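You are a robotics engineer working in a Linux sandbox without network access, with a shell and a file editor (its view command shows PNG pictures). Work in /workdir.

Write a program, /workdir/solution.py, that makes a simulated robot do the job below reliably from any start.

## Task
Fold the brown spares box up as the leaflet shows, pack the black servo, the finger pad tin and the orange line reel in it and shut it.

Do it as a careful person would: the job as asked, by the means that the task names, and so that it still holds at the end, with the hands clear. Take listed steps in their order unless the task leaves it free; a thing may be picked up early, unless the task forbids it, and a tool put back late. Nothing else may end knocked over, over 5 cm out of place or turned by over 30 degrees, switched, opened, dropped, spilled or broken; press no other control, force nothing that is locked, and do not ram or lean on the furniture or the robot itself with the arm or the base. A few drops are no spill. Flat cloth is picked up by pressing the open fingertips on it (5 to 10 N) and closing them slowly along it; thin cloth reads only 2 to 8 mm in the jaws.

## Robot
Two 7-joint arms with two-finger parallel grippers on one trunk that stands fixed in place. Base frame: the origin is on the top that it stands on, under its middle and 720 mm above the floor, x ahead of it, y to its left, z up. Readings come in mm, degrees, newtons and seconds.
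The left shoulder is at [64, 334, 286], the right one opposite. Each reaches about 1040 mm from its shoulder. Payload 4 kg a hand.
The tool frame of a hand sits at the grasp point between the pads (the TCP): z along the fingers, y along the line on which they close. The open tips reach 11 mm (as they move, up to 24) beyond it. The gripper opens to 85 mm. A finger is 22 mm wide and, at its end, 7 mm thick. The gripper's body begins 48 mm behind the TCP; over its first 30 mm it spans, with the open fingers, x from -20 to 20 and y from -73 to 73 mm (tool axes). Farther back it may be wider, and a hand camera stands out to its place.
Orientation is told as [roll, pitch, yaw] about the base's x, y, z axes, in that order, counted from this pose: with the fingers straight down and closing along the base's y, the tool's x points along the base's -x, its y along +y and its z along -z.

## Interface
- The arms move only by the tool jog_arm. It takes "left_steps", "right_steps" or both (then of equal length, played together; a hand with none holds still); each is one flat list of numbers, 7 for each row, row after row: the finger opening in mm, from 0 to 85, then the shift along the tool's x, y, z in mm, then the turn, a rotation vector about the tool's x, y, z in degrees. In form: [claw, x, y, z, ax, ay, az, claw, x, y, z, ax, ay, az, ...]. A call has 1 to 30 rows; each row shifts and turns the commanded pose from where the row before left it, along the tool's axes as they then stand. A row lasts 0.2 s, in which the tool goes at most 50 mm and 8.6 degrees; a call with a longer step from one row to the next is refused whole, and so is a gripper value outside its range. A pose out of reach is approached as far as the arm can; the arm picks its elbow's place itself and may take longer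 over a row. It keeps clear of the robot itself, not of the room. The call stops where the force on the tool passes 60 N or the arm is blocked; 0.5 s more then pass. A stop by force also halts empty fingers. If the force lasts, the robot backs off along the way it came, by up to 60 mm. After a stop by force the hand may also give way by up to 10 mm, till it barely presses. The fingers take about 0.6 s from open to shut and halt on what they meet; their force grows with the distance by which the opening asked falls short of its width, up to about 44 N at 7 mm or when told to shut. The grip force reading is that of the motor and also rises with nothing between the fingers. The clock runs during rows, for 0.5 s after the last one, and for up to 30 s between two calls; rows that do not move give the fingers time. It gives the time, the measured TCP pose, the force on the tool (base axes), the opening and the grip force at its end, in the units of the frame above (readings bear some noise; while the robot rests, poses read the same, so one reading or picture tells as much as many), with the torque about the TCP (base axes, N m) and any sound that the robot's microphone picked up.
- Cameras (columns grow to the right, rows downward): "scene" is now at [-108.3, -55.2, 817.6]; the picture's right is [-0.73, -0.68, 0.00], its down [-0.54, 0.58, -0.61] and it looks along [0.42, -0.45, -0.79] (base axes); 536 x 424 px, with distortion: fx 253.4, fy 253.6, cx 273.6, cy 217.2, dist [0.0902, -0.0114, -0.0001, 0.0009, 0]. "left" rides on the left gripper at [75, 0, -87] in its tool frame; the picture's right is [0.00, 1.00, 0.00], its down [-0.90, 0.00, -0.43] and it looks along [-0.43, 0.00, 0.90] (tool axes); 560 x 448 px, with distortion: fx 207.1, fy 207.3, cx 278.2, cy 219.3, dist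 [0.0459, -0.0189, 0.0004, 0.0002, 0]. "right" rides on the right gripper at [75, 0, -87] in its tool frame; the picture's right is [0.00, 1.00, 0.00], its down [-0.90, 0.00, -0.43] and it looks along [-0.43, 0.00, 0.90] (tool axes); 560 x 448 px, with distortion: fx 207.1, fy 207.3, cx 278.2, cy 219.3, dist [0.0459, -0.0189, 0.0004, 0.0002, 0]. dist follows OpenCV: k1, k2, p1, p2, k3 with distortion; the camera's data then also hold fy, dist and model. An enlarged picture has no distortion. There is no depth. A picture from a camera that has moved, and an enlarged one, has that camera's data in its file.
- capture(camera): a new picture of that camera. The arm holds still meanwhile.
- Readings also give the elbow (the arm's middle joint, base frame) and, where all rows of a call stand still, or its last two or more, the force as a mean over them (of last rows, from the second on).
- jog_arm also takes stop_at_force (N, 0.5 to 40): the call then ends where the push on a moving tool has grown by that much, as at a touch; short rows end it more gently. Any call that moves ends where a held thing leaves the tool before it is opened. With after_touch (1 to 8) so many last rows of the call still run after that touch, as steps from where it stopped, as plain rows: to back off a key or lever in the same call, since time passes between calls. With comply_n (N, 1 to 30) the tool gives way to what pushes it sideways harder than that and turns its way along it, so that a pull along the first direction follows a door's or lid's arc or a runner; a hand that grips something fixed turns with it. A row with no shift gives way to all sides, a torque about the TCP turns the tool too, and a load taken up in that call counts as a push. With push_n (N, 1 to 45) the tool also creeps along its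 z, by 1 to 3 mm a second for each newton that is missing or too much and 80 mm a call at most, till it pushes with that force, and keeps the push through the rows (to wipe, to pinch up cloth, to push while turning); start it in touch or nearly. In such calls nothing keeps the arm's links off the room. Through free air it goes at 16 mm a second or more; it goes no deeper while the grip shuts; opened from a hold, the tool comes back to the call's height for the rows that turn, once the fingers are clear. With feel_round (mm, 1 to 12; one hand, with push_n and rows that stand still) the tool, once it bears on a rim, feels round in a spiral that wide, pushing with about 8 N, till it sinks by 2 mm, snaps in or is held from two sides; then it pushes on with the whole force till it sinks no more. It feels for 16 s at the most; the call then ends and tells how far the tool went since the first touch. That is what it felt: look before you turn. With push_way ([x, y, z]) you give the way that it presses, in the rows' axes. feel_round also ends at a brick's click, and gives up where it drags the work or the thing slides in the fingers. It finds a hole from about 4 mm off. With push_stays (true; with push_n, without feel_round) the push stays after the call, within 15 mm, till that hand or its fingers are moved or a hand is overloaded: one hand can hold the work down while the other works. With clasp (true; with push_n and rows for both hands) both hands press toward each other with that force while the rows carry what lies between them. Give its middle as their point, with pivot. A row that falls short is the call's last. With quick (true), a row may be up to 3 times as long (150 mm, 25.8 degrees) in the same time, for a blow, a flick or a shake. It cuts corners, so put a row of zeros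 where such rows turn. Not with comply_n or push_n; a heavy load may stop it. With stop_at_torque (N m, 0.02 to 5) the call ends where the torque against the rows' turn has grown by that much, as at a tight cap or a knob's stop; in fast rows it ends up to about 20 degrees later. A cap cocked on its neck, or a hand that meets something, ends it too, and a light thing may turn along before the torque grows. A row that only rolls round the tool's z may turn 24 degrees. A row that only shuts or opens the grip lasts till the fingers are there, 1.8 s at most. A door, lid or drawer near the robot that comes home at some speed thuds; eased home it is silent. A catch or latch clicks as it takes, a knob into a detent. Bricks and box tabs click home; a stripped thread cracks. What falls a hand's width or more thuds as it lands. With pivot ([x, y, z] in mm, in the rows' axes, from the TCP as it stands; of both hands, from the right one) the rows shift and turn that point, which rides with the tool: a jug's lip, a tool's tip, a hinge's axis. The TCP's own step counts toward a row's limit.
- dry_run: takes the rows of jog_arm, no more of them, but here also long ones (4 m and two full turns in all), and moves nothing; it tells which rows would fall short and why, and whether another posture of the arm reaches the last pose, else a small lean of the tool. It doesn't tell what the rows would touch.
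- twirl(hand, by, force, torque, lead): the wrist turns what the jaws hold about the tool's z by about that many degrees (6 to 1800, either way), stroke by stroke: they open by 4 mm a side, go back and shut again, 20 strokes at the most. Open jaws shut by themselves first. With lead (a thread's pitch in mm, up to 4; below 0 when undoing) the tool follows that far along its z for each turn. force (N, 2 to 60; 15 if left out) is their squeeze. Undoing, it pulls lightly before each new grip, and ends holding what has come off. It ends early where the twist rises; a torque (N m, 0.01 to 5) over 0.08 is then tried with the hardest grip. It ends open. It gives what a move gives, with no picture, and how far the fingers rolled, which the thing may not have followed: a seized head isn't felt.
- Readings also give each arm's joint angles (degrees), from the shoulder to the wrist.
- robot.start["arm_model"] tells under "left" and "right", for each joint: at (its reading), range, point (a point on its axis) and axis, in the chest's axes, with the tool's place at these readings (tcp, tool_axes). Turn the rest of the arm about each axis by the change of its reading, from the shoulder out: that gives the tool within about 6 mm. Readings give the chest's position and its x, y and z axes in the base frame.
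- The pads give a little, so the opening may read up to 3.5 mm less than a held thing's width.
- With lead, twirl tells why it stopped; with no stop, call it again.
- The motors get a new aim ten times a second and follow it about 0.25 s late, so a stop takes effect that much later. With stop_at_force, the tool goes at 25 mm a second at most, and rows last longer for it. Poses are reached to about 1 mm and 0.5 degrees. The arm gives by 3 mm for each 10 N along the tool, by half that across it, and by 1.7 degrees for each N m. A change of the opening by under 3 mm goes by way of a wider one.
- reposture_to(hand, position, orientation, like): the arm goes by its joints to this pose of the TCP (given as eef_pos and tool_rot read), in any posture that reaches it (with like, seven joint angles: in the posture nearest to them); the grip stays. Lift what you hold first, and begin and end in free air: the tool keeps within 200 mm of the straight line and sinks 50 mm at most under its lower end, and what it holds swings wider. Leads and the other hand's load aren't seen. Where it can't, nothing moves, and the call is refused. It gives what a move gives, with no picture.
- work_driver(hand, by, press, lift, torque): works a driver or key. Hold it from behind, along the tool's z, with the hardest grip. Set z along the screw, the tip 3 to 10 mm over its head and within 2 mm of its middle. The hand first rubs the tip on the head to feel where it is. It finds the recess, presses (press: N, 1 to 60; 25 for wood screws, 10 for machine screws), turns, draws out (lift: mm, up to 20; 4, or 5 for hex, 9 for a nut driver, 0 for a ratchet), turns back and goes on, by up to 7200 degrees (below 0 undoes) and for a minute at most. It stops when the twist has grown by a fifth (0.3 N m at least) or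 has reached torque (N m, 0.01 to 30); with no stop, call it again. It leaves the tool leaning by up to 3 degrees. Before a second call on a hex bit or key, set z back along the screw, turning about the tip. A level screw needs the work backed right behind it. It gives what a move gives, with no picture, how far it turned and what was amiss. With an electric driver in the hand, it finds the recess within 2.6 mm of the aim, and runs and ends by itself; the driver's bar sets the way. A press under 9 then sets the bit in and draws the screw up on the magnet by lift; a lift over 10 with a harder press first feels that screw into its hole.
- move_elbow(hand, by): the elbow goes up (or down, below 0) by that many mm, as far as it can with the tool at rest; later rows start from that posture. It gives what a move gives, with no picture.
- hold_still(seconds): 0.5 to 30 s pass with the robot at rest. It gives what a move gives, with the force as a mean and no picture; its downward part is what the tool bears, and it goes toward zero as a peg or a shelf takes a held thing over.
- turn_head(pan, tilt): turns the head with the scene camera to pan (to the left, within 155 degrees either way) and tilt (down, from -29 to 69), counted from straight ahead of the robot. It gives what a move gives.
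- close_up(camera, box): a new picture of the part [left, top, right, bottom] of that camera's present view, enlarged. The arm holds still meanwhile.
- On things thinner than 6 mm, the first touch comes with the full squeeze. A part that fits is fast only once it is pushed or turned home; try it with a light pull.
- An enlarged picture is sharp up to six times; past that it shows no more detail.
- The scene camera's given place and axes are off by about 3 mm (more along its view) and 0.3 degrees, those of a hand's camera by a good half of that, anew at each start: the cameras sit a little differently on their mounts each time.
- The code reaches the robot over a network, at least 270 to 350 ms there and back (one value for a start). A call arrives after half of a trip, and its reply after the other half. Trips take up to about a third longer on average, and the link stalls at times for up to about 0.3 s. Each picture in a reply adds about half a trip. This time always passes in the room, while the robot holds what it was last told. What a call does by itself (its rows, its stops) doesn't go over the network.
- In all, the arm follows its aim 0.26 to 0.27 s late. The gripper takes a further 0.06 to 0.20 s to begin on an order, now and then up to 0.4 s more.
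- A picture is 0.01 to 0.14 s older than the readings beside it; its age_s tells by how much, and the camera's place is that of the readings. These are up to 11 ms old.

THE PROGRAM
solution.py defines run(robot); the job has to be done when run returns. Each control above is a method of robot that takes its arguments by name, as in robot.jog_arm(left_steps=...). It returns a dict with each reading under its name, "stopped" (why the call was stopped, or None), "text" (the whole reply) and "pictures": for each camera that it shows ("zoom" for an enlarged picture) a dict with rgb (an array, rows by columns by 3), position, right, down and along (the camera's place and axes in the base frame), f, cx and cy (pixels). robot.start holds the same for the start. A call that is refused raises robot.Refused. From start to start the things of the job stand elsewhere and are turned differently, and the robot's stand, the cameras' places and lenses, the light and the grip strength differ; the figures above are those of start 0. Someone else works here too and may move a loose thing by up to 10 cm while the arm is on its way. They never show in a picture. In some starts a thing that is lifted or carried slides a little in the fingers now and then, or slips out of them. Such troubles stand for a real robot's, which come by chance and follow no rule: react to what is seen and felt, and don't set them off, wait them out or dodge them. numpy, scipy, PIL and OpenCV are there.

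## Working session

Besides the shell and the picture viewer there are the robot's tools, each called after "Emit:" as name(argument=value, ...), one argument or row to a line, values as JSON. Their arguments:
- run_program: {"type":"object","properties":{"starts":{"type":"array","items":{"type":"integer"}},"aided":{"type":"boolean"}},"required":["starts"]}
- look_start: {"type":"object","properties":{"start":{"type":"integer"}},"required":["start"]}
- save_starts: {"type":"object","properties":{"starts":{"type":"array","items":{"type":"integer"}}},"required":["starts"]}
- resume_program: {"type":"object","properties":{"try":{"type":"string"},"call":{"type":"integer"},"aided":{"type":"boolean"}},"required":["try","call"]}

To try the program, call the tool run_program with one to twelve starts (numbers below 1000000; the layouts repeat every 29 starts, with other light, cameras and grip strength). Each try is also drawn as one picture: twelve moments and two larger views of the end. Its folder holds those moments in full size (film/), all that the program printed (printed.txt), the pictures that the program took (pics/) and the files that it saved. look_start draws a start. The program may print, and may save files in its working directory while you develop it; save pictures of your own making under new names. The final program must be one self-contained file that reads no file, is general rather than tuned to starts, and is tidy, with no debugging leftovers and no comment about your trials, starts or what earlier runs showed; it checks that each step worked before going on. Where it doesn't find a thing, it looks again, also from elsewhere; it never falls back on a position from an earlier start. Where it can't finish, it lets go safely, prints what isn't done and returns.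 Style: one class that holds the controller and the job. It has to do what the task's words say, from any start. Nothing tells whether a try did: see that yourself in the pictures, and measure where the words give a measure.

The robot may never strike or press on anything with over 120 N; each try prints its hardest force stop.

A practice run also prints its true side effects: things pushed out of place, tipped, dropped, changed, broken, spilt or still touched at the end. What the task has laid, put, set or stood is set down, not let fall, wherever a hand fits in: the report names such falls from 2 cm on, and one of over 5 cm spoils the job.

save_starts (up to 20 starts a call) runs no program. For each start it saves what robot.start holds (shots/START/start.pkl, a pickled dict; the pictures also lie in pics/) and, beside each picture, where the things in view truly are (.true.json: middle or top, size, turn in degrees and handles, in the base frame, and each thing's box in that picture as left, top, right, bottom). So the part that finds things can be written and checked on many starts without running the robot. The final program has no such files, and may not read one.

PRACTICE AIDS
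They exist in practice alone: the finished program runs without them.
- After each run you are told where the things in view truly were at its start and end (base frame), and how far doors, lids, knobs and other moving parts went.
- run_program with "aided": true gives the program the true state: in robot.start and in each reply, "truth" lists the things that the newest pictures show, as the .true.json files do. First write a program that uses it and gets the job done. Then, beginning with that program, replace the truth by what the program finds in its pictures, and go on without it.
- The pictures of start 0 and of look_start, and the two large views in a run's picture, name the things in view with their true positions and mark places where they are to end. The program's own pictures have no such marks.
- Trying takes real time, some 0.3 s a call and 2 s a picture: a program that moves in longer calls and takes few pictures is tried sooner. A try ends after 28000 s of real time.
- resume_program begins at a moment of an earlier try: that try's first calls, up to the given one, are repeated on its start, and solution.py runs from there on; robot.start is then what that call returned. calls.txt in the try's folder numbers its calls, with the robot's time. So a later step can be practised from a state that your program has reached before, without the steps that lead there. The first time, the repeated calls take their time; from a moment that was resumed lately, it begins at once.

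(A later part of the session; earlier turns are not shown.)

```bash
cd /workdir && cat src/a_head.py && cat src/d_see.py
```

```text
"""Folds the spares box, packs the servo, the tin and the reel in it and shuts it.

Lengths are in mm, angles in degrees, forces in N. The box frame has its origin in the
middle of the box floor, x to the right, y toward the lid and z up.
"""
import itertools
from collections import Counter, namedtuple

import cv2
import numpy as np
from scipy.ndimage import maximum_filter1d
from scipy.spatial.transform import Rotation

X, Y, Z = np.eye(3)
DOWN = np.diag([-1.0, 1.0, -1.0])
CIRCLE = np.array([(np.cos(a), np.sin(a)) for a in np.arange(16) * np.pi / 8])
HANDS = ("left", "right")
OTHER = {"left": "right", "right": "left"}

# Arm and hand. Balls are x, y, z, radius in the tool frame; the first four are the fingers.
UPPER_ARM, FOREARM, WRIST_TO_TCP = 421.0, 314.0, 309.5
TIP = np.array([11.0, 6.3, 24.2])
HAND_BALLS = np.array([
    (0, 3, 12, 13), (0, -3, 12, 13), (0, 3, -8, 15), (0, -3, -8, 15),
    (0, 20, -28, 20), (0, -20, -28, 20), (0, 42, -58, 24), (0, -42, -58, 24),
    (0, 0, -62, 26), (0, 0, -105, 43), (77, 0, -95, 24), (-40, 0, -95, 25), (0, 0, -155, 45),
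    (50, 0, -152, 31), (0, 0, -205, 46), (0, 0, -258, 47), (0, 0, -310, 50)], float)
BALL_SPREAD = np.array([.5, -.5, .5, -.5, .45, -.45, .12, -.12] + [0] * 9)

# The leaflet stands as an A: half its length, half its foot, how far its ridge is set back, and its height.
LEAFLET = (210.0, 96.5, 45.0, 265.0)

# How far things stand out from the upper part of the back wall, and how high a hand waits over the card.
PEGS, HOVER = 120.0, 60.0

# How far a thing is lifted to carry it over the free table, and over the walls of the box.
LOW_LIFT, HIGH_LIFT = 28.0, 75.0

# The things to pack: name -> (opening of the jaws round it, radius that it takes up, height).
SERVO, REEL, TIN = "black servo", "orange line reel", "finger pad tin"
ITEMS = {SERVO: (72.0, 32.0, 20.0), TIN: (70.0, 24.5, 19.0), REEL: (70.0, 25.0, 19.0)}
SERVO_BLOCKS = ((20, -18.5, 18.5), (27, 8, 10.5))
SERVO_LABEL = np.array([(x, y, 20) for x in (-15.5, 15.5) for y in (-16.5, 6)])

# The colour of each thing's top and of its underside, with the least share of it on a spot.
ITEM_COLOURS = {SERVO: (("purple", .12), ("black", .35)), REEL: (("orange", .12),), TIN: (("white", .3), ("grey", .5))}

# How many pixels of card it takes to tell where the box is.
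LEAST_CARD = 1000

# How far a hand may be held back from its aim before its arm counts as blocked.
MOST_GIVE = 32.0

# The blank: panel -> (parent, a point of its crease, direction away from the parent, outline).
CARD, WALL = 3.0, 9.5
PANELS = {
    "floor": (None, (0, 0), (0, 1), [(-91.5, -96.5), (91.5, -96.5), (91.5, 96.5), (-91.5, 96.5)]),
    "front wall": ("floor", (0, -96.5), (0, -1), [(-93, -96.5), (-93, -145.7), (93, -145.7), (93, -96.5)]),
    "wall top": ("front wall", (0, -145.7), (0, -1), [(-91, -145.7), (-88.5, -152.3), (88.5, -152.3), (91, -145.7)]),
    "inner wall": ("wall top", (0, -152.3), (0, -1), [(-88.5, -152.3), (-86, -199.2), (86, -199.2), (88.5, -152.3)]),
    "back wall": ("floor", (0, 96.5), (0, 1), [(-91.5, 96.5), (91.5, 96.5), (91.5, 145.9), (-91.5, 145.9)]),
    "lid": ("back wall", (0, 145.9), (0, 1), [(-88, 145.9), (88, 145.9), (88, 329), (-88, 329)]),
    "lid flap": ("lid", (0, 329), (0, 1), [(-83, 329), (83, 329), (72, 371), (-72, 371)]),
}
for _name, _s in (("right", 1), ("left", -1)):
    for _panel, _parent, _point, _out, _outline in (
            ("side", "floor", (91.5, 0), (1, 0), [(91.5, -93.3), (140.7, -93.3), (140.7, 93.3), (91.5, 93.3)]),
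            ("front ear", _name + " side", (116.5, -93.3), (0, -1),
             [(94.5, -93.3), (94.5, -153), (128, -153), (138.5, -133), (138.5, -93.3)]),
            ("back ear", _name + " side", (116.5, 93.3), (0, 1),
             [(94.5, 93.3), (138.5, 93.3), (138.5, 130), (128, 149.5), (94.5, 149.5)]),
            ("lid wing", "lid", (87.5, 250), (1, 0),
             [(87.5, 152), (103, 156), (117, 167), (126, 182), (129, 197), (129, 307), (87.5, 323)])):
        PANELS[f"{_name} {_panel}"] = (_parent, (_s * _point[0], _point[1]), (_s * _out[0], _out[1]),
                                       [(_s * x, y) for x, y in _outline][::_s])

# Each panel as points along its edges, on both faces.
PANEL_POINTS = {
    name: np.array([(*point, z) for a, b in zip(outline, outline[1:] + outline[:1]) for z in (0, CARD)
                    for point in np.linspace(a, b, int(np.hypot(*np.subtract(a, b)) / 50) + 1, endpoint=False)])
    for name, (_, _, _, outline) in PANELS.items()}

# The folds in the leaflet's order; within a stage the order is free.
STAGES = (("right side", "left side"), ("right front ear", "left front ear", "right back ear", "left back ear"),
          ("front wall",), ("right lid wing", "left lid wing", "lid flap"), ("back wall",), ("lid",))
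TRAY = ("right side", "left side", "right front ear", "left front ear", "front wall", "wall top", "inner wall")
BACK_EARS = STAGES[1][2:]

# The angles at which a step leaves the panels that it moves.
FOLDED = {"front wall": dict.fromkeys(TRAY + BACK_EARS, 90), "lid flap": {"lid flap": 58}, "back wall": {"back wall": 24, "lid": 5},
          "lid": dict.fromkeys(("back wall", "lid", "lid flap"), 90)}
for _name in ("right", "left"):
    _ears = _name + " front ear", _name + " back ear"
    FOLDED[_name + " side"] = {_name + " side": 85, **dict.fromkeys(_ears, -37)}
    FOLDED.update({_ear: {_ear: 86} for _ear in _ears}, **{_name + " lid wing": {_name + " lid wing": 100}})

# How far a flap is bent over and for how many rows it is held there, and the least angle at which a panel counts as folded
# (the lid's together with the back wall's).
OVERBEND = {"side": (161, 0), "wing": (176, 7), "flap": (110, 0)}
LEAST_ANGLE = {"side": 68, "ear": 45, "front wall": 75, "wing": 72, "flap": 35, "back wall": 11, "lid": 166}

# Where the things go in the box frame: clear of the wings, of the flap and of the finger that holds the floor.
PACKED = {SERVO: (0, 50, CARD), TIN: (-34, -6, CARD), REEL: (34, -6, CARD)}

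# The fingertips' ways over the front strip: y, z, and the forces that they bear outward and upward.
# The first lifts the front wall along, so that the strip breaks at the crease nearer to it and its tabs will reach the floor.
# The second passes under the strip's edge, unless that still lies flat.
ROLL_START = ((-206, 24, 0, 0), (-206, 0, 0, 4), (-199, 0, 10, 3), (-198, 7, 10, 0), (-193.5, 21, 7, 1), (-185.5, 37, 6, 1),
              (-175.5, 51, 6, 2), (-162, 60, 5, 2), (-154, 62, 4, 1))
ROLL_UNDER = ((-208, 48, 0, 0), (-206, 2, 0, 0), (-193, 2, 6, 0))
ROLL_OVER = ((-188, 13, 8, 0), (-172, 23, 6, 0), (-145, 33, 6, 0), (-136, 46, 5, 0), (-124, 56, 4, 0), (-108, 64, 3, 1), (-92, 69, 3, 1),
             (-74, 70, 2, 2), (-58, 66, 2, 3))
ROLL_AGAIN = ((-175, 50, 0, 0), (-160, 25, 0, 0), (-130, 30, 2, 0), (-115, 38, 3, 0), (-106, 46, 3, 0), (-104, 53, 3, 0), (-97, 59, 3, 2),
              (-88, 62, 3, 3), (-74, 63, 2, 3), (-58, 63, 2, 3))

# The way over the wall and down astride it: y of the hand's middle, z of the fingertips, the opening, and the force that they bear upward.
OVER_WALL = ((-67, 62, 0, 4), (-75, 61, 16, 4, 9), (-83, 61, 32, 4, 9), (-91, 61, 48, 4, 9), (-99, 61, 64, 4, 9), (-99, 43, 64, 6))
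ASTRIDE = ((-91, 41, 46, 6), (-86.5, 36, 33, 7), (-86.5, 5, 33, 4))

# Other angles at which some steps may leave their panels: they spring back, or a crease bends that should not or the wrong way.
OUTCOMES = {
    **{ear: ((ear,), ((27,), (-80,))) for ear in STAGES[1]},
    "front wall": (TRAY[4:], ((8, 40, 8), (50, 49, 20), (48, 52, 52), (46, 38, 64), (50, 14, 76), (19, 18, 80))),
    "back wall": (("back wall", "lid"), ((80, 4), (50, 4), (26, 25), (0, 25))),
    "lid": (("back wall", "lid", "lid flap"), ((86, 72, 45), (68, 60, 45), (50, 52, 45), (50, 55, 8), (26, 36, 45), (80, 4, 45))),
}

# The fingertips' way behind the lid: y, z, and how far above them the lid's end lies on the fingers.
BEHIND_LID = np.array([
    (350, 180, 0), (348, 38, 0), (321, 38, 24), (296, 94, 24), (258, 140, 24), (209, 175, 24),
    (154, 192, 24), (93, 190, 0), (50, 175, 0), (24, 146, 0), (22, 110, 0), (44, 78, 0), (68, 63, 0)], float)

# Where a hand is told to be, how wide, and the longest shift in a row on the way there.
Aim = namedtuple("Aim", "p R width step", defaults=(0.0, 45.0))


def vec(*parts):
    return np.array(parts, float)


def unit(v):
    return v / np.maximum(np.linalg.norm(v, axis=-1, keepdims=True), 1e-9)


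def turn(axis, angle):
    """Rotation matrices about an axis; axis and angle may be stacks."""
    return Rotation.from_rotvec(unit(np.asarray(axis, float)) * np.radians(angle)[..., None]).as_matrix()


def dot(a, b):
    return (a * b).sum(-1)


def apply(R, v):
    return (R @ v[..., None])[..., 0]


def wrap(angle):
    return (angle + 180) % 360 - 180


def heading_of(axes):
    return np.degrees(np.arctan2(axes[1, 0], axes[0, 0]))


def finger_reach(width):
    """How far the fingertips reach beyond the TCP at that opening."""
    return np.sqrt(57.5 ** 2 - (width / 2 - 5.5) ** 2) - 33


class Setback(Exception):
    """A step did not work out this time."""


class Lost(Setback):
    """A thing is not where it was thought to be; the plan for the folds still stands."""


    # ------------------------------------------------------------------ seeing

    def view(self, picture):
        """A picture freed of distortion, as its projection and masks of the kinds of colour.

        Colours are judged against the green of the table. What the robot hides is left out.
        """
        lens = np.array([(picture["f"], 0, picture["cx"]), (0, picture.get("fy", picture["f"]), picture["cy"]), (0, 0, 1)])
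        rgb = cv2.GaussianBlur(picture["rgb"].astype(np.float32), (0, 0), .7) + 4
        rgb = cv2.undistort(rgb, lens, vec(*picture.get("dist", (0,) * 5)))
        seen = cv2.erode((rgb.min(-1) > 3.9).astype(np.uint8), np.ones((3, 3), np.uint8))
        rgb = np.maximum(rgb, 4)
        a, b = np.log(rgb[..., 1] / rgb[..., 0]), np.log(rgb[..., 1] / rgb[..., 2])
        green = (a > .18) & (a < .55) & (b > .1) & (rgb[..., 1] > 45)
        a0, b0, g0 = [np.median(c[green]) for c in (a, b, rgb[..., 1])] if green.sum() > 2000 else (.33, .25, 100)
        a, b, light = a - a0, b - b0, rgb.max(-1) / g0
        view = dict(eye=vec(*picture["position"]), matrix=lens @ [picture["right"], picture["down"], picture["along"]])
        view["seen"], view["table"] = seen, (np.abs(a) < .15) & (np.abs(b) < .15) & (light > .25) & (seen > 0)
        seen[self.silhouette(view, self.robot_shapes()) > 0] = 0
        for centre, radius in self.robot_balls():
            u, v, depth = self.project(view, centre)
            if depth > radius + 15 and np.hypot(u - lens[0, 2], v - lens[1, 2]) < 3 * lens[0, 0]:
                stretch = np.linalg.norm(centre - view["eye"]) / depth
                cv2.circle(seen, (int(u), int(v)), int(lens[0, 0] * radius * stretch / depth), 0, -1)
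        seen = seen > 0
        card = np.clip(-(a + .25) / .12, -1, 1) * (seen & (a > -.72) & (a < .32) & (b > -.13) & (b < .65) & (light > .1))
        view.update(seen=seen, card=card, green=seen & (a > -.15), ground=view["table"] | (card > .9) & (b > 0) & (a > -.62),
                    white=seen & (np.abs(a + .32) < .12) & (b < -.06) & (b > -.35) & (light > .7),
                    orange=seen * (b > -.05) * np.clip(-(a + .57) / .15, 0, 1) * np.clip(2 * light - 1, 0, 1),
                    purple=seen & (a < -.3) & (b < -.42))
        neutral = seen & (np.abs(a + .29) < .15) & (b > -.45)
        view.update(black=neutral & (b < -.08) & (light < .9), grey=neutral & (b < -.02) & (light > .7))
        return view

    def robot_shapes(self):
        """Convex bodies that cover the feet of the arms, and the fingers as they stand."""
        bodies = [np.array([foot + (*(radius * point), z) for point in CIRCLE for z in np.linspace(0, top[2], 8)])
                  for foot, top, radius in self.posts[:2]]
        for hand in HANDS:
            (p, R), half = self.pose(hand), self.reply[hand + "_gripper_width"] / 2
            tip = finger_reach(2 * half)
            cuts = [(13, half - 2, half + 9, tip + 1), (14, half - 2, half + 13, tip - 30),
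                    (13, half - 2, half + 24, tip - 33), (25, 0, 80, -72)]
            cuts = np.array([[(x, y, z) for x in (-a, a) for y in (b, c)] for a, b, c, z in cuts]).reshape(2, 8, 3)
            bodies += [p + body * (1, side, 1) @ R.T for body in cuts for side in (-1, 1)]
        return bodies

    def robot_balls(self):
        """Middles and radii of balls that cover the mast, and the arms down to the fingers."""
        bars, balls = self.posts[2:-1], []
        for hand in HANDS:
            p, R = self.pose(hand)
            elbow = vec(*self.reply[hand + "_elbow"])
            bars += [(self.shoulder[hand], elbow, 62), (elbow, p - WRIST_TO_TCP * R[:, 2], 54)]
            balls += zip(self.hand_balls(p, R)[8:], HAND_BALLS[8:, 3] + 2)
        return balls + [(centre, radius) for a, b, radius in bars for centre in np.linspace(a, b, 24)]

    def look(self, *cameras):
        views = [self.view(self.call("capture", camera=camera)["pictures"][camera]) for camera in cameras]
        for hand in set(cameras) & set(HANDS):
            self.trim(hand)
        return [self.crop(view) for view in views] if self.leaflet else views

    def crop(self, view):
        """Leaves out of a view what lies beyond the table's walls, and the leaflet."""
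        grid = self.table_grid(0.0, 20.0)
        top = self.silhouette(view, [grid[self.table_gaps(grid).min(-1) > 5]])
        leaflet = np.concatenate(self.leaflet_shape(vec(*self.leaflet[0][:2], heading_of(self.leaflet[1]))))
        middle = leaflet.mean(0)
        free = top > self.silhouette(view, [leaflet + 22 * unit(leaflet - middle)])
        return {key: value * free if np.shape(value) == free.shape else value for key, value in view.items()}

    @staticmethod
    def project(view, points):
        """Pixel columns, rows and depths of base frame points."""
        u, v, depth = np.moveaxis((points - view["eye"]) @ view["matrix"].T, -1, 0)
        return u / np.maximum(depth, 1), v / np.maximum(depth, 1), depth

    def sample(self, view, image, points):
        """Values of an image of this view at base frame points; zero outside it."""
        u, v, depth = self.project(view, points)
        rows, columns = image.shape
        inside = (depth > 1) & (u > 0) & (v > 0) & (u < columns - 1) & (v < rows - 1)
        return image[np.clip(v + .5, 0, rows - 1).astype(int), np.clip(u + .5, 0, columns - 1).astype(int)] * inside

    def silhouette(self, view, bodies):
        """The mask of what these convex bodies, each a set of points, cover in a view."""
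        mask = np.zeros(view["seen"].shape, np.uint8)
        u, v, depth = self.project(view, np.concatenate(bodies))
        pixels, first = (16 * np.c_[u, v]).astype(np.int32), 0
        for body in bodies:
            part = slice(first, first + len(body))
            ahead, first = pixels[part][depth[part] > 10], part.stop
            if len(ahead) > 2:
                cv2.fillConvexPoly(mask, cv2.convexHull(ahead), 1, shift=4)
        return mask

    def fit(self, views, scores, shape, start, strides, finest, doubt=lambda q: 0):
        """Finds the x, y, turn and further angles at which a shape covers most of what the scores favour.

        Gives them with that sum, and with the share of the covered scores that agree.
        """
        scores = [score.astype(np.float32) for score in scores]
        moves = [m for m in itertools.product((-1, 0, 1), repeat=3) if any(m)]
        moves = np.pad(sorted(moves, key=np.count_nonzero), ((0, 0), (0, len(start) - 3)))
        moves = np.r_[moves, np.eye(len(start))[3:], -np.eye(len(start))[3:]] * strides

        def covered(q, images):
            bodies = shape(q)
            masks = [self.silhouette(view, bodies) for view in views]
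            return sum(cv2.mean(image, mask)[0] * cv2.countNonZero(mask) for image, mask in zip(images, masks))

        q, best, scale = start, covered(start, scores) - doubt(start), 1.0
        while scale >= finest:
            before = best
            for move in moves * scale:
                while True:
                    worth = covered(q + move, scores) - doubt(q + move)
                    if worth <= best + .5:
                        break
                    q, best = q + move, worth
            scale = scale if best > before + 5 / scale ** .5 else scale / 2
        return q, best, covered(q, scores) / max(covered(q, [np.abs(score) for score in scores]), 1)

    def table_grid(self, height, spacing=8.0):
        return np.stack(np.broadcast_arrays(np.arange(-500, 1250, spacing)[:, None], np.arange(-1150, 1150, spacing), height), -1)

    def find_table(self, views):
        """The table top as four edges (outward normal, offset), the long one at the robot last."""
        grid = self.table_grid(0.0)
        top = np.any([self.sample(view, view["table"], grid) for view in views], 0)
        top = cv2.morphologyEx(top.astype(np.uint8), cv2.MORPH_OPEN, np.ones((5, 5), np.uint8))
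        count, labels, stats, _ = cv2.connectedComponentsWithStats(top)
        points = grid[np.isin(labels, [i for i in range(1, count) if stats[i, 4] > 400])][:, :2]
        if len(points) < 2000:
            raise Setback("the table top was not seen")
        angles = np.radians(np.arange(0, 90, .5))[:, None] + np.arange(4) * np.pi / 2
        normals = np.stack([np.cos(angles), np.sin(angles)], -1)
        offsets = np.percentile(normals @ points[::3].T, 99.7, axis=-1) + 4
        best = np.argmin((offsets[:, 0] + offsets[:, 2]) * (offsets[:, 1] + offsets[:, 3]))
        edges = np.c_[normals[best], offsets[best]]
        front = np.argmin(edges[:, 2] + 3 * (edges[:, 2] + np.roll(edges[:, 2], 2)))
        self.table = np.roll(edges, 3 - front, 0)

    def densest(self, views, images, height, size, spacing=8.0, near=(0 * Z, np.inf)):
        """The spot over the table, within a circle, around which these images of the views hold most, and their share there."""
        grid = self.table_grid(height, spacing)
        found = [self.sample(view, image.astype(np.float32), grid) for view, image in zip(views, images)]
        found = np.max(found, 0).clip(0) + np.min(found, 0).clip(None, 0)
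        free = (self.table_gaps(grid).min(-1) > 0) & (self.trunk_gap(grid * (1, 1, 0)) > 0)
        found, free = (cv2.GaussianBlur(np.float32(image), (0, 0), size / spacing / 3) for image in (found * free, free))
        found = found / np.maximum(free, .4) * (np.linalg.norm((grid - near[0])[..., :2], axis=-1) < near[1])
        return grid.reshape(-1, 3)[np.argmax(found)] * (1, 1, 0), found.max()

    @staticmethod
    def placed(bodies, q):
        """Bodies shifted and turned to a place given as x, y and turn."""
        c, s = np.cos(np.radians(q[2])), np.sin(np.radians(q[2]))
        return [body @ ((c, s, 0), (-s, c, 0), (0, 0, 1)) + (q[0], q[1], 0) for body in bodies]

    def leaflet_shape(self, q):
        half, foot, lean, top = LEAFLET
        faces = [np.array([(x, side * foot * (1 - t) + lean * t, top * t) for x in np.linspace(-half, half, 6) for t in (0, .5, 1)])
                 for side in (-1, 1)]
        return self.placed(faces, q)

    def find_leaflet(self, views):
        """Finds the leaflet anywhere, or sees whether it has been pushed off its known place."""
        scores = [view["white"] * 1.0 - view["green"] for view in views]
        if self.leaflet:
            q = known = vec(*self.leaflet[0][:2], heading_of(self.leaflet[1]))
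        else:
            spot, known = self.densest(views, [view["white"] for view in views], 130.0, 250)[0], None
            fits = [self.fit(views, scores, self.leaflet_shape, vec(*spot[:2], yaw), (48, 48, 12), .25) for yaw in range(0, 360, 45)]
            q = max(fits, key=lambda f: f[1])[0]
        q, _, agreed = self.fit(views, scores, self.leaflet_shape, q, (12, 12, 3), .1,
                                lambda q: 0 if known is None else 3 * self.travel(known, q))
        if agreed > .7:
            self.leaflet = vec(*q[:2], 0), turn(Z, q[2])
        elif known is None:
            raise Setback("the leaflet was not seen")

    def box_shape(self, q, angles):
        """The panels as sets of points, with the middle of the blank at a slide place."""
        key = tuple(angles.items())
        if key != self.shaped[0]:
            frames = self.panel_frames(angles)
            self.shaped = key, [PANEL_POINTS[name] @ R.T + t - 85 * Y for name, (R, t) in frames.items()]
        return self.placed(self.shaped[1], q)

    def fit_box(self, views, start, angles, stride, finest):
        """Fits the box's place and, in fine strides, the panels that may sag; gives the sum, both and the agreeing share.

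        Patches of the card's colour that lie apart from the box do not count against it.
        """
        locked = TRAY if "front wall" in self.done else ()
        loose = [name for name in angles if name not in locked and stride < 10]
        scores, begun = [view["card"] for view in views], vec(*start, *(angles[name] for name in loose))

        def bent(q):
            return {**angles, **dict(zip(loose, q[3:]))}

        q, worth, _ = self.fit(views, scores, lambda q: self.box_shape(q, bent(q)), begun,
                               stride * vec(1, 1, .25, *[1.5] * len(loose)), finest / stride,
                               lambda q: 2 * np.square(q - begun)[3:].sum())
        shape = self.box_shape(q, bent(q))
        wrong = card = 0
        for view, score in zip(views, scores):
            mask, patches = self.silhouette(view, shape), cv2.connectedComponents(np.uint8(score > 0))[1]
            score = score * np.isin(patches, np.unique(patches * mask))
            wrong, card = wrong + np.clip(score * (1 - 2.0 * mask), 0, 1).sum(), card + score.clip(0).sum()
        return worth, q[:3], bent(q), 1 - wrong / card if card > LEAST_CARD else 0.0

    def search_box(self, views, *known):
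        """The rough slide place of the box, near the known ones or anywhere on the table."""
        spot = self.densest(views, [view["card"] > .5 for view in views], 0.0, 400)[0]
        yaws = known[0][2] + vec(-45, 0, 45) if known else range(0, 360, 45)
        starts = [*known, *(vec(*spot[:2], yaw) for yaw in yaws)]
        fits = [self.fit_box(views, q, angles, 48, 6) for q in starts for angles in self.guesses]
        return max(fits, key=lambda f: f[0])[1]

    def find_box(self, cameras, earlier=()):
        """Looks at the box, finds its place, and puts first the guess at its panels' angles that fits best; gives the views.

        Where the outline does not agree with the pictures, the head looks too and the search goes wider.
        """
        views = [*earlier, *self.look(*cameras)]
        q = known = self.as_slide(self.place)
        for least in (.975, .94, .88):
            if least == .94:
                q = self.fit_box(views, known, self.guesses[0], 24, 3)[1]
            if least == .88:
                self.face(self.place[0])
                views += self.look("scene")
                q = self.search_box(views, known, q)
            fits = [self.fit_box(views, q, angles, 4, .5) for angles in self.guesses]
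            best = int(np.argmax([fit[0] + 250 * (k == 0) for k, fit in enumerate(fits)]))
            _, q, angles, agreed = fits[best]
            if agreed > least:
                self.relocate(q)
                self.angles = angles
                self.guesses.insert(0, self.guesses.pop(best))
                return views
        raise Setback("the box was not seen")

    def relocate(self, q):
        """Takes a slide place as the place of the box; what lies in it has gone with it."""
        origin, axes = self.from_slide(q)
        for name in filter(self.is_inside, self.items):
            (centre, yaw), turned = self.items[name], axes @ self.place[1].T
            self.items[name] = origin + turned @ (centre - self.place[0]), yaw + heading_of(turned)
        self.place = origin, axes

    def face(self, point):
        """Turns the head toward a point on the table."""
        x, y, z = point - self.head
        self.call("turn_head", pan=float(np.clip(np.degrees(np.arctan2(y, x)), -120, 120)),
                  tilt=float(np.clip(np.degrees(np.arctan2(-z, np.hypot(x, y))), 35, 62)))

    def item_shape(self, name, q, level):
        """A thing as convex bodies; of the tin only its top, as its side mirrors the table."""
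        radius, height = ITEMS[name][1:]
        heights = (height,) if name == TIN else (0, height)
        if name == SERVO:
            outlines = [[(x, y) for x in (-a, a) for y in (b, c)] for a, b, c in SERVO_BLOCKS]
        else:
            outlines = [radius * CIRCLE]
        return self.placed([np.array([(x, y, level + z) for x, y in outline for z in heights]) for outline in outlines], q)

    def beside(self, view, name):
        """The mask of the other things in a view."""
        return self.silhouette(view, [Z[None]] + [body for other, (centre, yaw) in self.items.items() if other != name
                                                  for body in self.item_shape(other, vec(*centre[:2], yaw), centre[2])])

    def spot_item(self, name, views):
        """Finds a thing roughly, by its colour; one that has fallen may lie upside down. Tells whether it was seen."""
        for k, (colour, enough) in enumerate(ITEM_COLOURS[name][:1 + (name in self.fallen)]):
            near = (self.place[0], 110) if name in self.packed else (self.fallen[name], 260) if k else (self.place[0], np.inf)
            marks = [view[colour] - 3.0 * (view["orange"] + view["purple"]) * (name == TIN) for view in views]
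            if k:
                marks = [mark * (1 - self.beside(view, name)) - .6 * view["table"] for mark, view in zip(marks, views)]
            spot, share = self.densest(views, marks, ITEMS[name][2], 45, 4.0, near)
            if name in self.items:
                known, there = self.densest(views, marks, ITEMS[name][2], 45, 4.0, (self.items[name][0], 35))
                spot = known if there > max(enough, .6 * share) else spot
            if share > enough:
                self.items[name] = spot + CARD * self.on_card(spot) * Z, self.items.get(name, (None, 0.0))[1]
                return True
        return False

    def find_item(self, name, views):
        """Finds a thing in close views and fits its outline; tells whether it was seen."""
        if not self.spot_item(name, views):
            return False
        spot = self.items[name][0]
        grounds = [view["ground"] | view["green"] & (name == TIN) for view in views]
        scores = [(view["seen"] > ground + self.beside(view, name)) * 1.0 - ground for view, ground in zip(views, grounds)]

        def off_label(q):
            label = self.placed([SERVO_LABEL + spot[2] * Z], q)
            return 5 * sum(np.count_nonzero(view["purple"] > self.silhouette(view, label)) for view in views if name == SERVO)

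        fits = [self.fit(views, scores, lambda q: self.item_shape(name, q, spot[2]), vec(*spot[:2], yaw),
                         (4, 4, 12 * (name == SERVO)), .1, off_label) for yaw in (range(0, 360, 45) if name == SERVO else [0])]
        q, _, agreed = max(fits, key=lambda f: f[1])
        if agreed > .35 and np.linalg.norm(q[:2] - spot[:2]) < 28:
            self.items[name] = vec(*q[:2], spot[2]), q[2]
        return True

    def on_card(self, spot):
        x, y, _ = (spot - self.place[0]) @ self.place[1]
        return abs(x) < 92 and -97 < y < 329

    def lookout(self, views, visited):
        """The hand and a new pose from which to see most of the table that these views do not show well."""
        grid = self.table_grid(10.0, 40.0)
        grid = grid[(self.table_gaps(grid).min(-1) > 20) & (self.leaflet_gap(grid) > 0) & (self.trunk_gap(grid) > 20)]
        shown = [self.sample(view, view["seen"], grid) * np.interp(np.linalg.norm(grid - view["eye"], axis=1), (450, 700), (1, .85))
                 for view in views]
        q = np.array(list(itertools.product(np.arange(-120, 121, 20), (300, 420, 540), (290, 400), [0], [0], [0])), float)
        best = []
        for hand in HANDS:
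            p, R = self.from_polar(hand, q)
            gain = np.exp(-(np.linalg.norm((p[:, None] - grid)[..., :2], axis=-1) / 220) ** 2) @ (1 - np.max(shown, 0))
            gain *= self.air_gaps(hand, p, R, self.aim[hand].width, self.aim[OTHER[hand]]).min(-1) > 15
            for place in visited:
                gain *= np.clip(np.linalg.norm((p - place)[:, :2], axis=1) / 250, 0, 1) ** 2
            best.append((gain.max(), hand, Aim(p[np.argmax(gain)], R[np.argmax(gain)], self.aim[hand].width)))
        return max(best, key=lambda entry: entry[0])[1:]

    def seek_items(self, views):
        """Looks for the things whose places are not known, from ever other places."""
        visited = []
        while True:
            missing = [name for name in ITEMS if name not in self.items and not self.spot_item(name, views)]
            if not missing:
                return
            if len(visited) > 6:
                raise Setback(f"the {missing[0]} was not seen")
            hand, aim = self.lookout(views, visited)
            visited.append(aim.p)
            self.bring({hand: aim})
            self.face(aim.p * (1, 1, 0))
            views = views + self.look(hand, "scene")
```

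```bash
cd /workdir && cat src/f_carry.py && cat src/i_job.py && sed -n '/def from_pics/,$p' dev/replay.py
```

```text
    # ------------------------------------------------------------------ carrying the things

    def grip_poses(self, name, centres, headings, lean):
        """Tool poses that hold a thing which stands at these places, and their clearances by hand."""
        R = turn(Z, headings + 180.0) @ turn(Y, lean) @ DOWN
        tilt = np.radians(abs(lean))
        p = centres + (5 + 9 * np.cos(tilt) + 11 * np.sin(tilt)) * Z - 12 * R[..., 2]
        width = ITEMS[name][0]
        balls = self.hand_balls(p, R, width)
        near = self.card_gap((balls - self.place[0]) @ self.place[1], self.angles)
        for other, (centre, _) in self.items.items():
            if other != name:
                away = np.linalg.norm((balls[:, :2] - centre)[..., :2], axis=-1).min(1)
                near = np.minimum(near, away - ITEMS[other][1] - 13)
        gaps = {}
        for hand in HANDS:
            shape, ease = self.arm_shape(hand, p[:, None] + np.outer((0, HIGH_LIFT), Z), R[:, None], width)
            gaps[hand] = np.minimum(np.minimum(ease, self.room_gap(hand, shape)).min(1), 2 * near + 8)
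        return p, R, gaps

    def plan_carry(self, name, spots, costs):
        """The best hand to take a thing and set it on one of these spots, with both poses and where it ends; or None."""
        centre, yaw = self.items[name]
        turns = np.add.outer((0, -20, 20), (0, 90, 180, 270)).ravel() if name == SERVO else np.arange(0, 360, 20)
        headings, askew = yaw + turns, (turns % 90 > 0) * (name == SERVO)
        crosswise = np.sin(np.radians(turns)) ** 2 * (name == SERVO)
        centres = centre - 5 * np.outer(crosswise, turn(Z, yaw)[:, 1])
        spot, heading = np.array(list(itertools.product(range(len(spots)), np.arange(0, 360, 30 if len(spots) > 1 else 10)))).T
        best = (0.0, None)
        for lean in (0.0, 14.0, -14.0, 21.0, -21.0, 28.0, -28.0, 35.0, -35.0, 42.0, -42.0):
            p, R, take = self.grip_poses(name, centres, headings, lean)
            q, Q, leave = self.grip_poses(name, spots[spot], heading, lean)
            for hand in HANDS:
                there = (np.linalg.norm(p + HIGH_LIFT * Z - self.aim[hand].p, axis=1) < 60) & (self.twists(R, self.aim[hand].R) < 12)
                takes = np.minimum(take[hand], 30) + 12 * there * (take[hand] > 5) - 15 * crosswise - 45 * askew
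                takes -= 150 * (take[hand] <= 0)
                i = np.argmax(takes)
                swing = np.abs(wrap(heading - headings[i])) / 60
                x, y, _ = (spots[spot] - self.shoulder[hand]).T
                across = np.maximum(np.degrees(np.arctan2(-y * np.sign(self.shoulder[hand][1]), x)) - 55, 0)
                worths = np.minimum(leave[hand], 30) + takes[i] - costs[spot] - swing - across - (lean / 8) ** 2 + 300
                j = np.argmax(worths * (leave[hand] > 0))
                if min(take[hand][i], leave[hand][j]) > 0 and worths[j] > best[0]:
                    best = (worths[j], (hand, Aim(p[i], R[i]), Aim(q[j], Q[j]), (spots[spot[j]], yaw + heading[j] - headings[i])))
        return best[1]

    @staticmethod
    def twists(R, other):
        """The angles between tool axes."""
        return np.degrees(np.arccos(np.clip(((R * other).sum((-1, -2)) - 1) / 2, -1, 1)))

    def carry(self, name, spots, costs):
        """Takes a thing and sets it on the best of these spots; tells whether a hand reaches both."""
        hand, steady = None, 0
        for _ in range(6):
            plan = self.plan_carry(name, spots, costs)
            if plan is None:
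                return False
            take, leave, end = plan[1:]
            above = Aim(take.p + HIGH_LIFT * Z, take.R, ITEMS[name][0])
            if hand == plan[0] and np.linalg.norm(above.p - self.aim[hand].p) < 30 and self.twists(above.R, self.aim[hand].R) < 25:
                break
            hand = plan[0]
            self.bring({hand: above})
            if steady == 2:
                break
            views, before = self.look(hand), self.items[name][0]
            if self.find_item(name, views):
                steady = (steady + 1) * (np.linalg.norm(self.items[name][0] - before) < 6)
            else:
                del self.items[name]
                self.seek_items(views + self.look("scene"))
                hand, steady = None, 0
        else:
            raise Setback(f"the {name} did not stay where it was seen")
        self.must_move({hand: [above, above._replace(p=take.p + 26 * Z, step=25)]})
        self.move({hand: [take._replace(width=above.width, step=5)]}, stop_at_force=5)
        if self.pose(hand)[0][2] > take.p[2] + 4:
            raise Lost(f"the fingers did not get round the {name}")
        self.carrying = hand, name, take
        del self.items[name]
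        self.must_move({hand: [take]})
        self.check_grip()
        self.move({hand: [self.shifted(hand, LOW_LIFT * Z, 14)]})
        self.carry_to(leave)
        self.set_down(leave.p[2])
        self.items[name], views = end, self.look(hand)
        if not self.find_item(name, views):
            del self.items[name]
            raise Lost(f"the {name} was not seen where it was set down")
        self.review(views)
        return True

    def carries(self, hand):
        return bool(self.carrying) and self.carrying[0] == hand

    def check_grip(self):
        """Makes sure that what is carried is still in the hand; else notes where it was lost."""
        hand, name, _ = self.carrying
        if self.reply[hand + "_gripper_width"] < 8 or "held thing" in str(self.reply["stopped"]):
            self.carrying, self.fallen[name] = None, self.pose(hand)[0]
            raise Lost(f"the {name} is not in the hand")

    def carry_to(self, aim):
        self.check_grip()
        try:
            self.bring({self.carrying[0]: aim._replace(p=aim.p + HIGH_LIFT * Z)})
        finally:
            self.check_grip()

    def set_down(self, height):
        """Lowers what is carried till it is felt to stand, with the TCP about at that height, and lets go."""
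        hand, name, _ = self.carrying
        self.move({hand: [self.shifted(hand, (height + 22 - self.aim[hand].p[2]) * Z, 25)]})
        self.check_grip()
        self.move({hand: [self.shifted(hand, -30 * Z, 2.5)]}, stop_at_force=4)
        self.note("set down", hand)
        self.carrying = None
        if name in self.fallen:
            self.fallen[name] = self.aim[hand].p
        self.slip_to(hand, self.aim[hand]._replace(width=ITEMS[name][0]))
        self.lift_off(hand)

    def room_for(self, points, paths):
        """How far points on the table are from where the flat blank goes on these slide paths."""
        origin, axes = self.from_slide(np.concatenate(paths))
        local = np.einsum("kij,nki->nkj", axes, points[:, None] - origin)[..., :2]
        return np.linalg.norm(local - np.clip(local, (-141, -200), (141, 371)), axis=-1).min(1)

    def park(self, name, paths):
        """Sets a thing on a free spot of the table, off these slide paths."""
        spots = self.table_grid(0.0, 30.0).reshape(-1, 3)
        spots = spots[(self.table_gaps(spots).min(-1) > 55) & (self.leaflet_gap(spots) > 80) & (self.trunk_gap(spots) > 70)]
        for other, (centre, _) in self.items.items():
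            spots = spots[np.linalg.norm(spots - centre, axis=1) > (105 if other != name else 0)]
        room = self.room_for(spots, paths)
        far = np.linalg.norm(spots - paths[-1][-1] * (1, 1, 0), axis=1) + np.linalg.norm(spots - self.items[name][0], axis=1) / 2
        costs = np.maximum(110 - room, 0) / 3 + np.maximum(130 - self.table_gaps(spots)[:, 3], 0) / 6 + far / 40
        order = [k for k in np.argsort(costs) if room[k] > 78][:240:3]
        if not order or not self.carry(name, spots[order], costs[order]):
            raise Setback(f"no free spot was found for the {name}")

    def clear_way(self, paths, later):
        """Takes the loose things off these slide paths and, where it can, off the later ones too."""
        for name in ITEMS:
            if not self.is_inside(name) and self.room_for(self.items[name][0][None], paths)[0] < 64:
                for count in range(len(later), -1, -1):
                    try:
                        self.park(name, paths + later[:count])
                        break
                    except Setback as error:
                        if self.carrying or isinstance(error, Lost) or name not in self.items or not count:
                            raise

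    def is_inside(self, name):
        return "front wall" in self.done and np.abs((self.items[name][0] - self.place[0]) @ self.place[1]).max() < 80

    def spot_for(self, name):
        return self.place[0] + self.place[1] @ PACKED[name]

    def review(self, views):
        """Looks whether the packed things still lie on their spots."""
        for name in list(self.packed):
            if self.spot_item(name, views) and np.linalg.norm(self.items[name][0] - self.spot_for(name)) > 22:
                self.packed.remove(name)

    def pack(self):
        """Sets the things in the box. One that no hand can bring there at once is first set down nearer;
        one that has fallen in is taken up again and set down, unless no hand fits round it."""
        for _ in range(9):
            name = next((name for name in ITEMS if name not in self.packed), None)
            if name is None:
                return
            carried = self.carry(name, self.spot_for(name)[None], np.zeros(1))
            if self.is_inside(name):
                self.packed.add(name)
            elif not carried:
                self.park(name, [self.as_slide(self.place)[None]])
        raise Setback("the things did not stay in the box")

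    # ------------------------------------------------------------------ the job

    def limber_up(self):
        """Lifts the hands over the leaflet's height, unwinds the wrists and takes the elbows away from the back wall."""
        ways = {}
        for hand, sign in zip(HANDS, (-1, 1)):
            (p, R, *_), shoulder, elbow = self.aim[hand], self.shoulder[hand], vec(*self.reply[hand + "_elbow"])
            p, roll = vec(*p[:2], max(p[2], LEAFLET[3] + 80)), sign * self.reply[hand + "_joint angles"][6]
            away = -np.sign(np.cross(elbow - shoulder, (*self.table[1, :2], 0))[2])
            swing = turn(Z, away * np.clip((PEGS + 70 - self.table_gaps(elbow)[1]) / 5, 0, 10))
            ways[hand] = [Aim(p, R), Aim(shoulder + swing @ (p - shoulder), swing @ turn(Z, np.clip(roll, -90, 90) - roll) @ R)]
        self.move(ways)
        for _ in range(2):
            self.raise_elbows(60)

    def survey(self):
        """Finds the table, the leaflet, the blank and the things."""
        if self.table is None:
            views = [self.view(picture) for picture in self.robot.start["pictures"].values()]
            self.find_table(views)
            self.limber_up()
            views += self.look("scene")
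        else:
            views = self.look(*HANDS)
            for side in (-300, 300):
                self.face(vec(350, side, 0))
                views += self.look("scene")
        self.find_table(views)
        self.find_leaflet(views)
        views = [self.crop(view) for view in views]
        _, q, _, agreed = self.fit_box(views, self.search_box(views), {}, 4, 1)
        if agreed < .8:
            raise Setback("the blank was not seen")
        self.place = self.from_slide(q)
        self.seek_items(views)

    def work(self):
        """Does all that is left to do."""
        if self.place is None:
            self.survey()
        else:
            if self.bumped:
                self.face(self.leaflet[0])
                self.find_leaflet([self.view(self.call("capture", camera="scene")["pictures"]["scene"])])
                self.bumped, self.plan, self.scores = False, None, {}
            self.face(self.place[0])
            self.find_box(("scene", *HANDS))
            if len(self.items) < len(ITEMS):
                views = self.look(*HANDS)
                self.review(views)
                self.seek_items(views + self.look("scene"))
        self.plan = self.plan or self.plan_work(self.as_slide(self.place), self.done, len(self.scores) + 20000)
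        if self.plan is None:
            raise Setback("no place was found where both hands reach the card")
        packing = next((k for k, (_, names) in enumerate(self.plan) if "back wall" in names), 0)
        for k, (path, names) in enumerate(self.plan):
            names = [name for name in names if name not in self.done]
            if names:
                self.slide_to(path[-1], names, [later for later, _ in self.plan[k + 1:packing + 1]])
            for name in names:
                if name == "back wall":
                    self.pack()
                self.fold(name)

    def let_go(self):
        """Puts back what is carried, opens a pinch and lifts the hands that are low, the higher one first."""
        if self.carrying:
            self.attempt(lambda: self.carry_to(self.carrying[2]))
        if self.carrying:
            self.attempt(lambda: self.set_down(self.carrying[2].p[2]))
        if self.pinching:
            self.pinch(self.pinching, 30)
        low = sorted((hand for hand in HANDS if self.pose(hand)[0][2] < 95), key=lambda hand: -self.pose(hand)[0][2])
        if low:
            self.lift_off(*low)

    def withdraw(self):
        """Takes both hands away from the box."""
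        for hand in HANDS if self.place else ():
            self.bring({hand: self.aside(hand, self.aim[OTHER[hand]], Aim(self.place[0] + 60 * Z, DOWN))})

    def attempt(self, action):
        """Carries out an action; gives what went wrong, or None."""
        try:
            action()
        except (Setback, self.robot.Refused) as error:
            self.note(f"setback: {error}")
            self.plan = self.plan if isinstance(error, Lost) else None
            return str(error)

    def run(self):
        """Works on after each setback, till ten have come at the same point of the job."""
        setbacks = Counter()
        while 10 not in setbacks.values():
            trouble = self.attempt(self.work)
            self.attempt(self.let_go)
            if not trouble:
                break
            point = len(self.done), len(self.packed)
            setbacks[point] += 1
            if setbacks[point] > 2:
                self.attempt(self.withdraw)
            if setbacks[point] % 4 == 0:
                self.barred, self.scores = [], {}
        self.attempt(self.withdraw)
        if trouble:
            left = [name for names in STAGES for name in names if name not in self.done]
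            loose = [name for name in ITEMS if name not in self.packed]
            print(f"Not finished, as {trouble}. Not folded: {', '.join(left) or 'nothing'}. Not packed: {', '.join(loose) or 'nothing'}.")
        else:
            print("The box is folded, packed and shut.")
def from_pics(run,s,names,poses=None):
    """job with views from a final-build run; hand poses from the hand pictures among names (or poses)"""
    j=job(s%29); d=f'/workdir/runs/{run}/pics/'; j.reply=dict(j.reply); P={}
    for n in list(names)+list(poses or []):
        p=json.load(open(d+n+'.json')); p['rgb']=cv2.imread(d+n+'.png')[...,::-1].copy(); P[n]=p; h=n.split('_')[1]
        if h in HANDS:
            y=vec(*p['right']); dn,al=vec(*p['down']),vec(*p['along']); x=-.9*dn-.43*al; z=-.43*dn+.9*al
            R=np.stack([unit(x),y,unit(z)],1); t=vec(*p['position'])-R@vec(75,0,-87)
            j.reply[h+'_eef_pos']=t; j.reply[h+'_tool_rot']=Rotation.from_matrix(R@DOWN).as_euler('xyz',degrees=True); j.reply[h+'_gripper_width']=0.
            j.reply[h+'_elbow']=j.posture(h,t,R)[1]
    j.pics=[P[n] for n in names]; j.views=[j.crop(j.view(p)) for p in j.pics]
    return j
```

```bash
cd /workdir && ls -d runs/078* tries/078* 2>/dev/null | head; ls; cat /tmp/mont.py
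```

```text
runs/078_start113
runs/078_start114
runs/078_start115
runs/078_start116
runs/078_start117
runs/078_start118
runs/078_start119
runs/078_start120
runs/078_start121
runs/078_start122
__pycache__
dev
old
pics
runs
shots
solution.py
src
start0
import sys,cv2,numpy as np
run=sys.argv[1]; names=sys.argv[2:]
ims=[]
for n in names:
    im=cv2.imread(f'/workdir/runs/{run}/pics/{n}.png'); im=cv2.resize(im,(520,416)); cv2.putText(im,n,(5,18),0,.6,(0,255,255),2); ims.append(im)
while len(ims)%3: ims.append(0*ims[0])
cv2.imwrite('/tmp/m.png',np.vstack([np.hstack(ims[i:i+3]) for i in range(0,len(ims),3)]))
```

```bash
cd /workdir && python - <<'E'
import sys
sys.path.insert(0,'dev'); from ed import sub
sub('src/a_head.py','((80, 4), (50, 4), (26, 25), (0, 25))','((80, 4), (50, 4), (26, 25))')
E
head -20 dev/replay.py; head -30 dev/off.py; python /tmp/mont.py 078_start122 947_right 949_right 1005_right 944_right 973_right 896_scene; ls runs/078_start122/pics | tail -40
```

```text
"""offline replay of looks: L(path), setup(entry,start) -> job with .views; overlay(j,views,[(q,angles,colour)])"""
import os; os.environ['OMP_NUM_THREADS']=os.environ['OPENBLAS_NUM_THREADS']='1'
import sys; sys.path.insert(0,'/workdir/dev')
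from off import *
SH=lambda n: ''.join(w[0] for w in n.split()).upper() if ' ' in n else n
def L(p):
    f=open(p,'rb'); o=[]
    while 1:
        try:o.append(pickle.load(f))
        except EOFError: return o
def looks(run): return L(glob.glob(f'/workdir/runs/{run}')[0]+'/looks.pkl')
_base={}
def setup(e,s):
    n,kind,shots,state,args,T,tp=e
    if s%29 not in _base: _base[s%29]=pickle.load(open(f'/workdir/shots/{s%29}/start.pkl','rb'))
    j=BoxJob(types.SimpleNamespace(start=_base[s%29])); j.__dict__.update({k:v for k,v in state.items() if k not in('radii',)}); j.aim={h:Aim(*x) for h,x in j.aim.items()}
    j.views=[]; j.pics=[]
    for p,r in shots:
        j.reply=r; p={**p,'rgb':cv2.imdecode(p['rgb'],1)}; j.pics.append(p); j.views.append(j.crop(j.view(p)))
    j.T,j.tp=T,tp; j.true={k:v['now'] for k,v in T.items() if 'now' in v and k in PANELS}
import sys,pickle,json,time,types
sys.path.insert(0,'/workdir/dev')
import glob
src=''.join(open(f).read() for f in sorted(glob.glob('/workdir/src/*.py')))
exec(src)
from maps import truth
np.set_printoptions(precision=1,suppress=True,linewidth=200)
def job(s):
    j=BoxJob(types.SimpleNamespace(start=pickle.load(open(f'/workdir/shots/{s}/start.pkl','rb'))))
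    j.T=T=truth(s); j.V={c:j.view(p) for c,p in j.robot.start["pictures"].items()}; j.find_table(list(j.V.values()))
    t=T['leaflet']; j.leaflet=(vec(*t['centre'][:2],0),turn(Z,t['yaw']))
    t=T['brown spares box']; j.place=(vec(*t['centre'][:2],0),turn(Z,t['yaw']))
    return j
958_right.json
958_right.png
959_scene.json
959_scene.png
963_right.json
963_right.png
964_scene.json
964_scene.png
968_left.json
968_left.png
969_scene.json
969_scene.png
973_right.json
973_right.png
974_scene.json
974_scene.png
977_right.json
977_right.png
978_scene.json
978_scene.png
981_right.json
981_right.png
982_scene.json
982_scene.png
988_scene.json
988_scene.png
989_left.json
989_left.png
990_right.json
990_right.png
991_left.json
991_left.png
992_right.json
992_right.png
993_scene.json
993_scene.png
998_right.json
998_right.png
999_scene.json
999_scene.png
```

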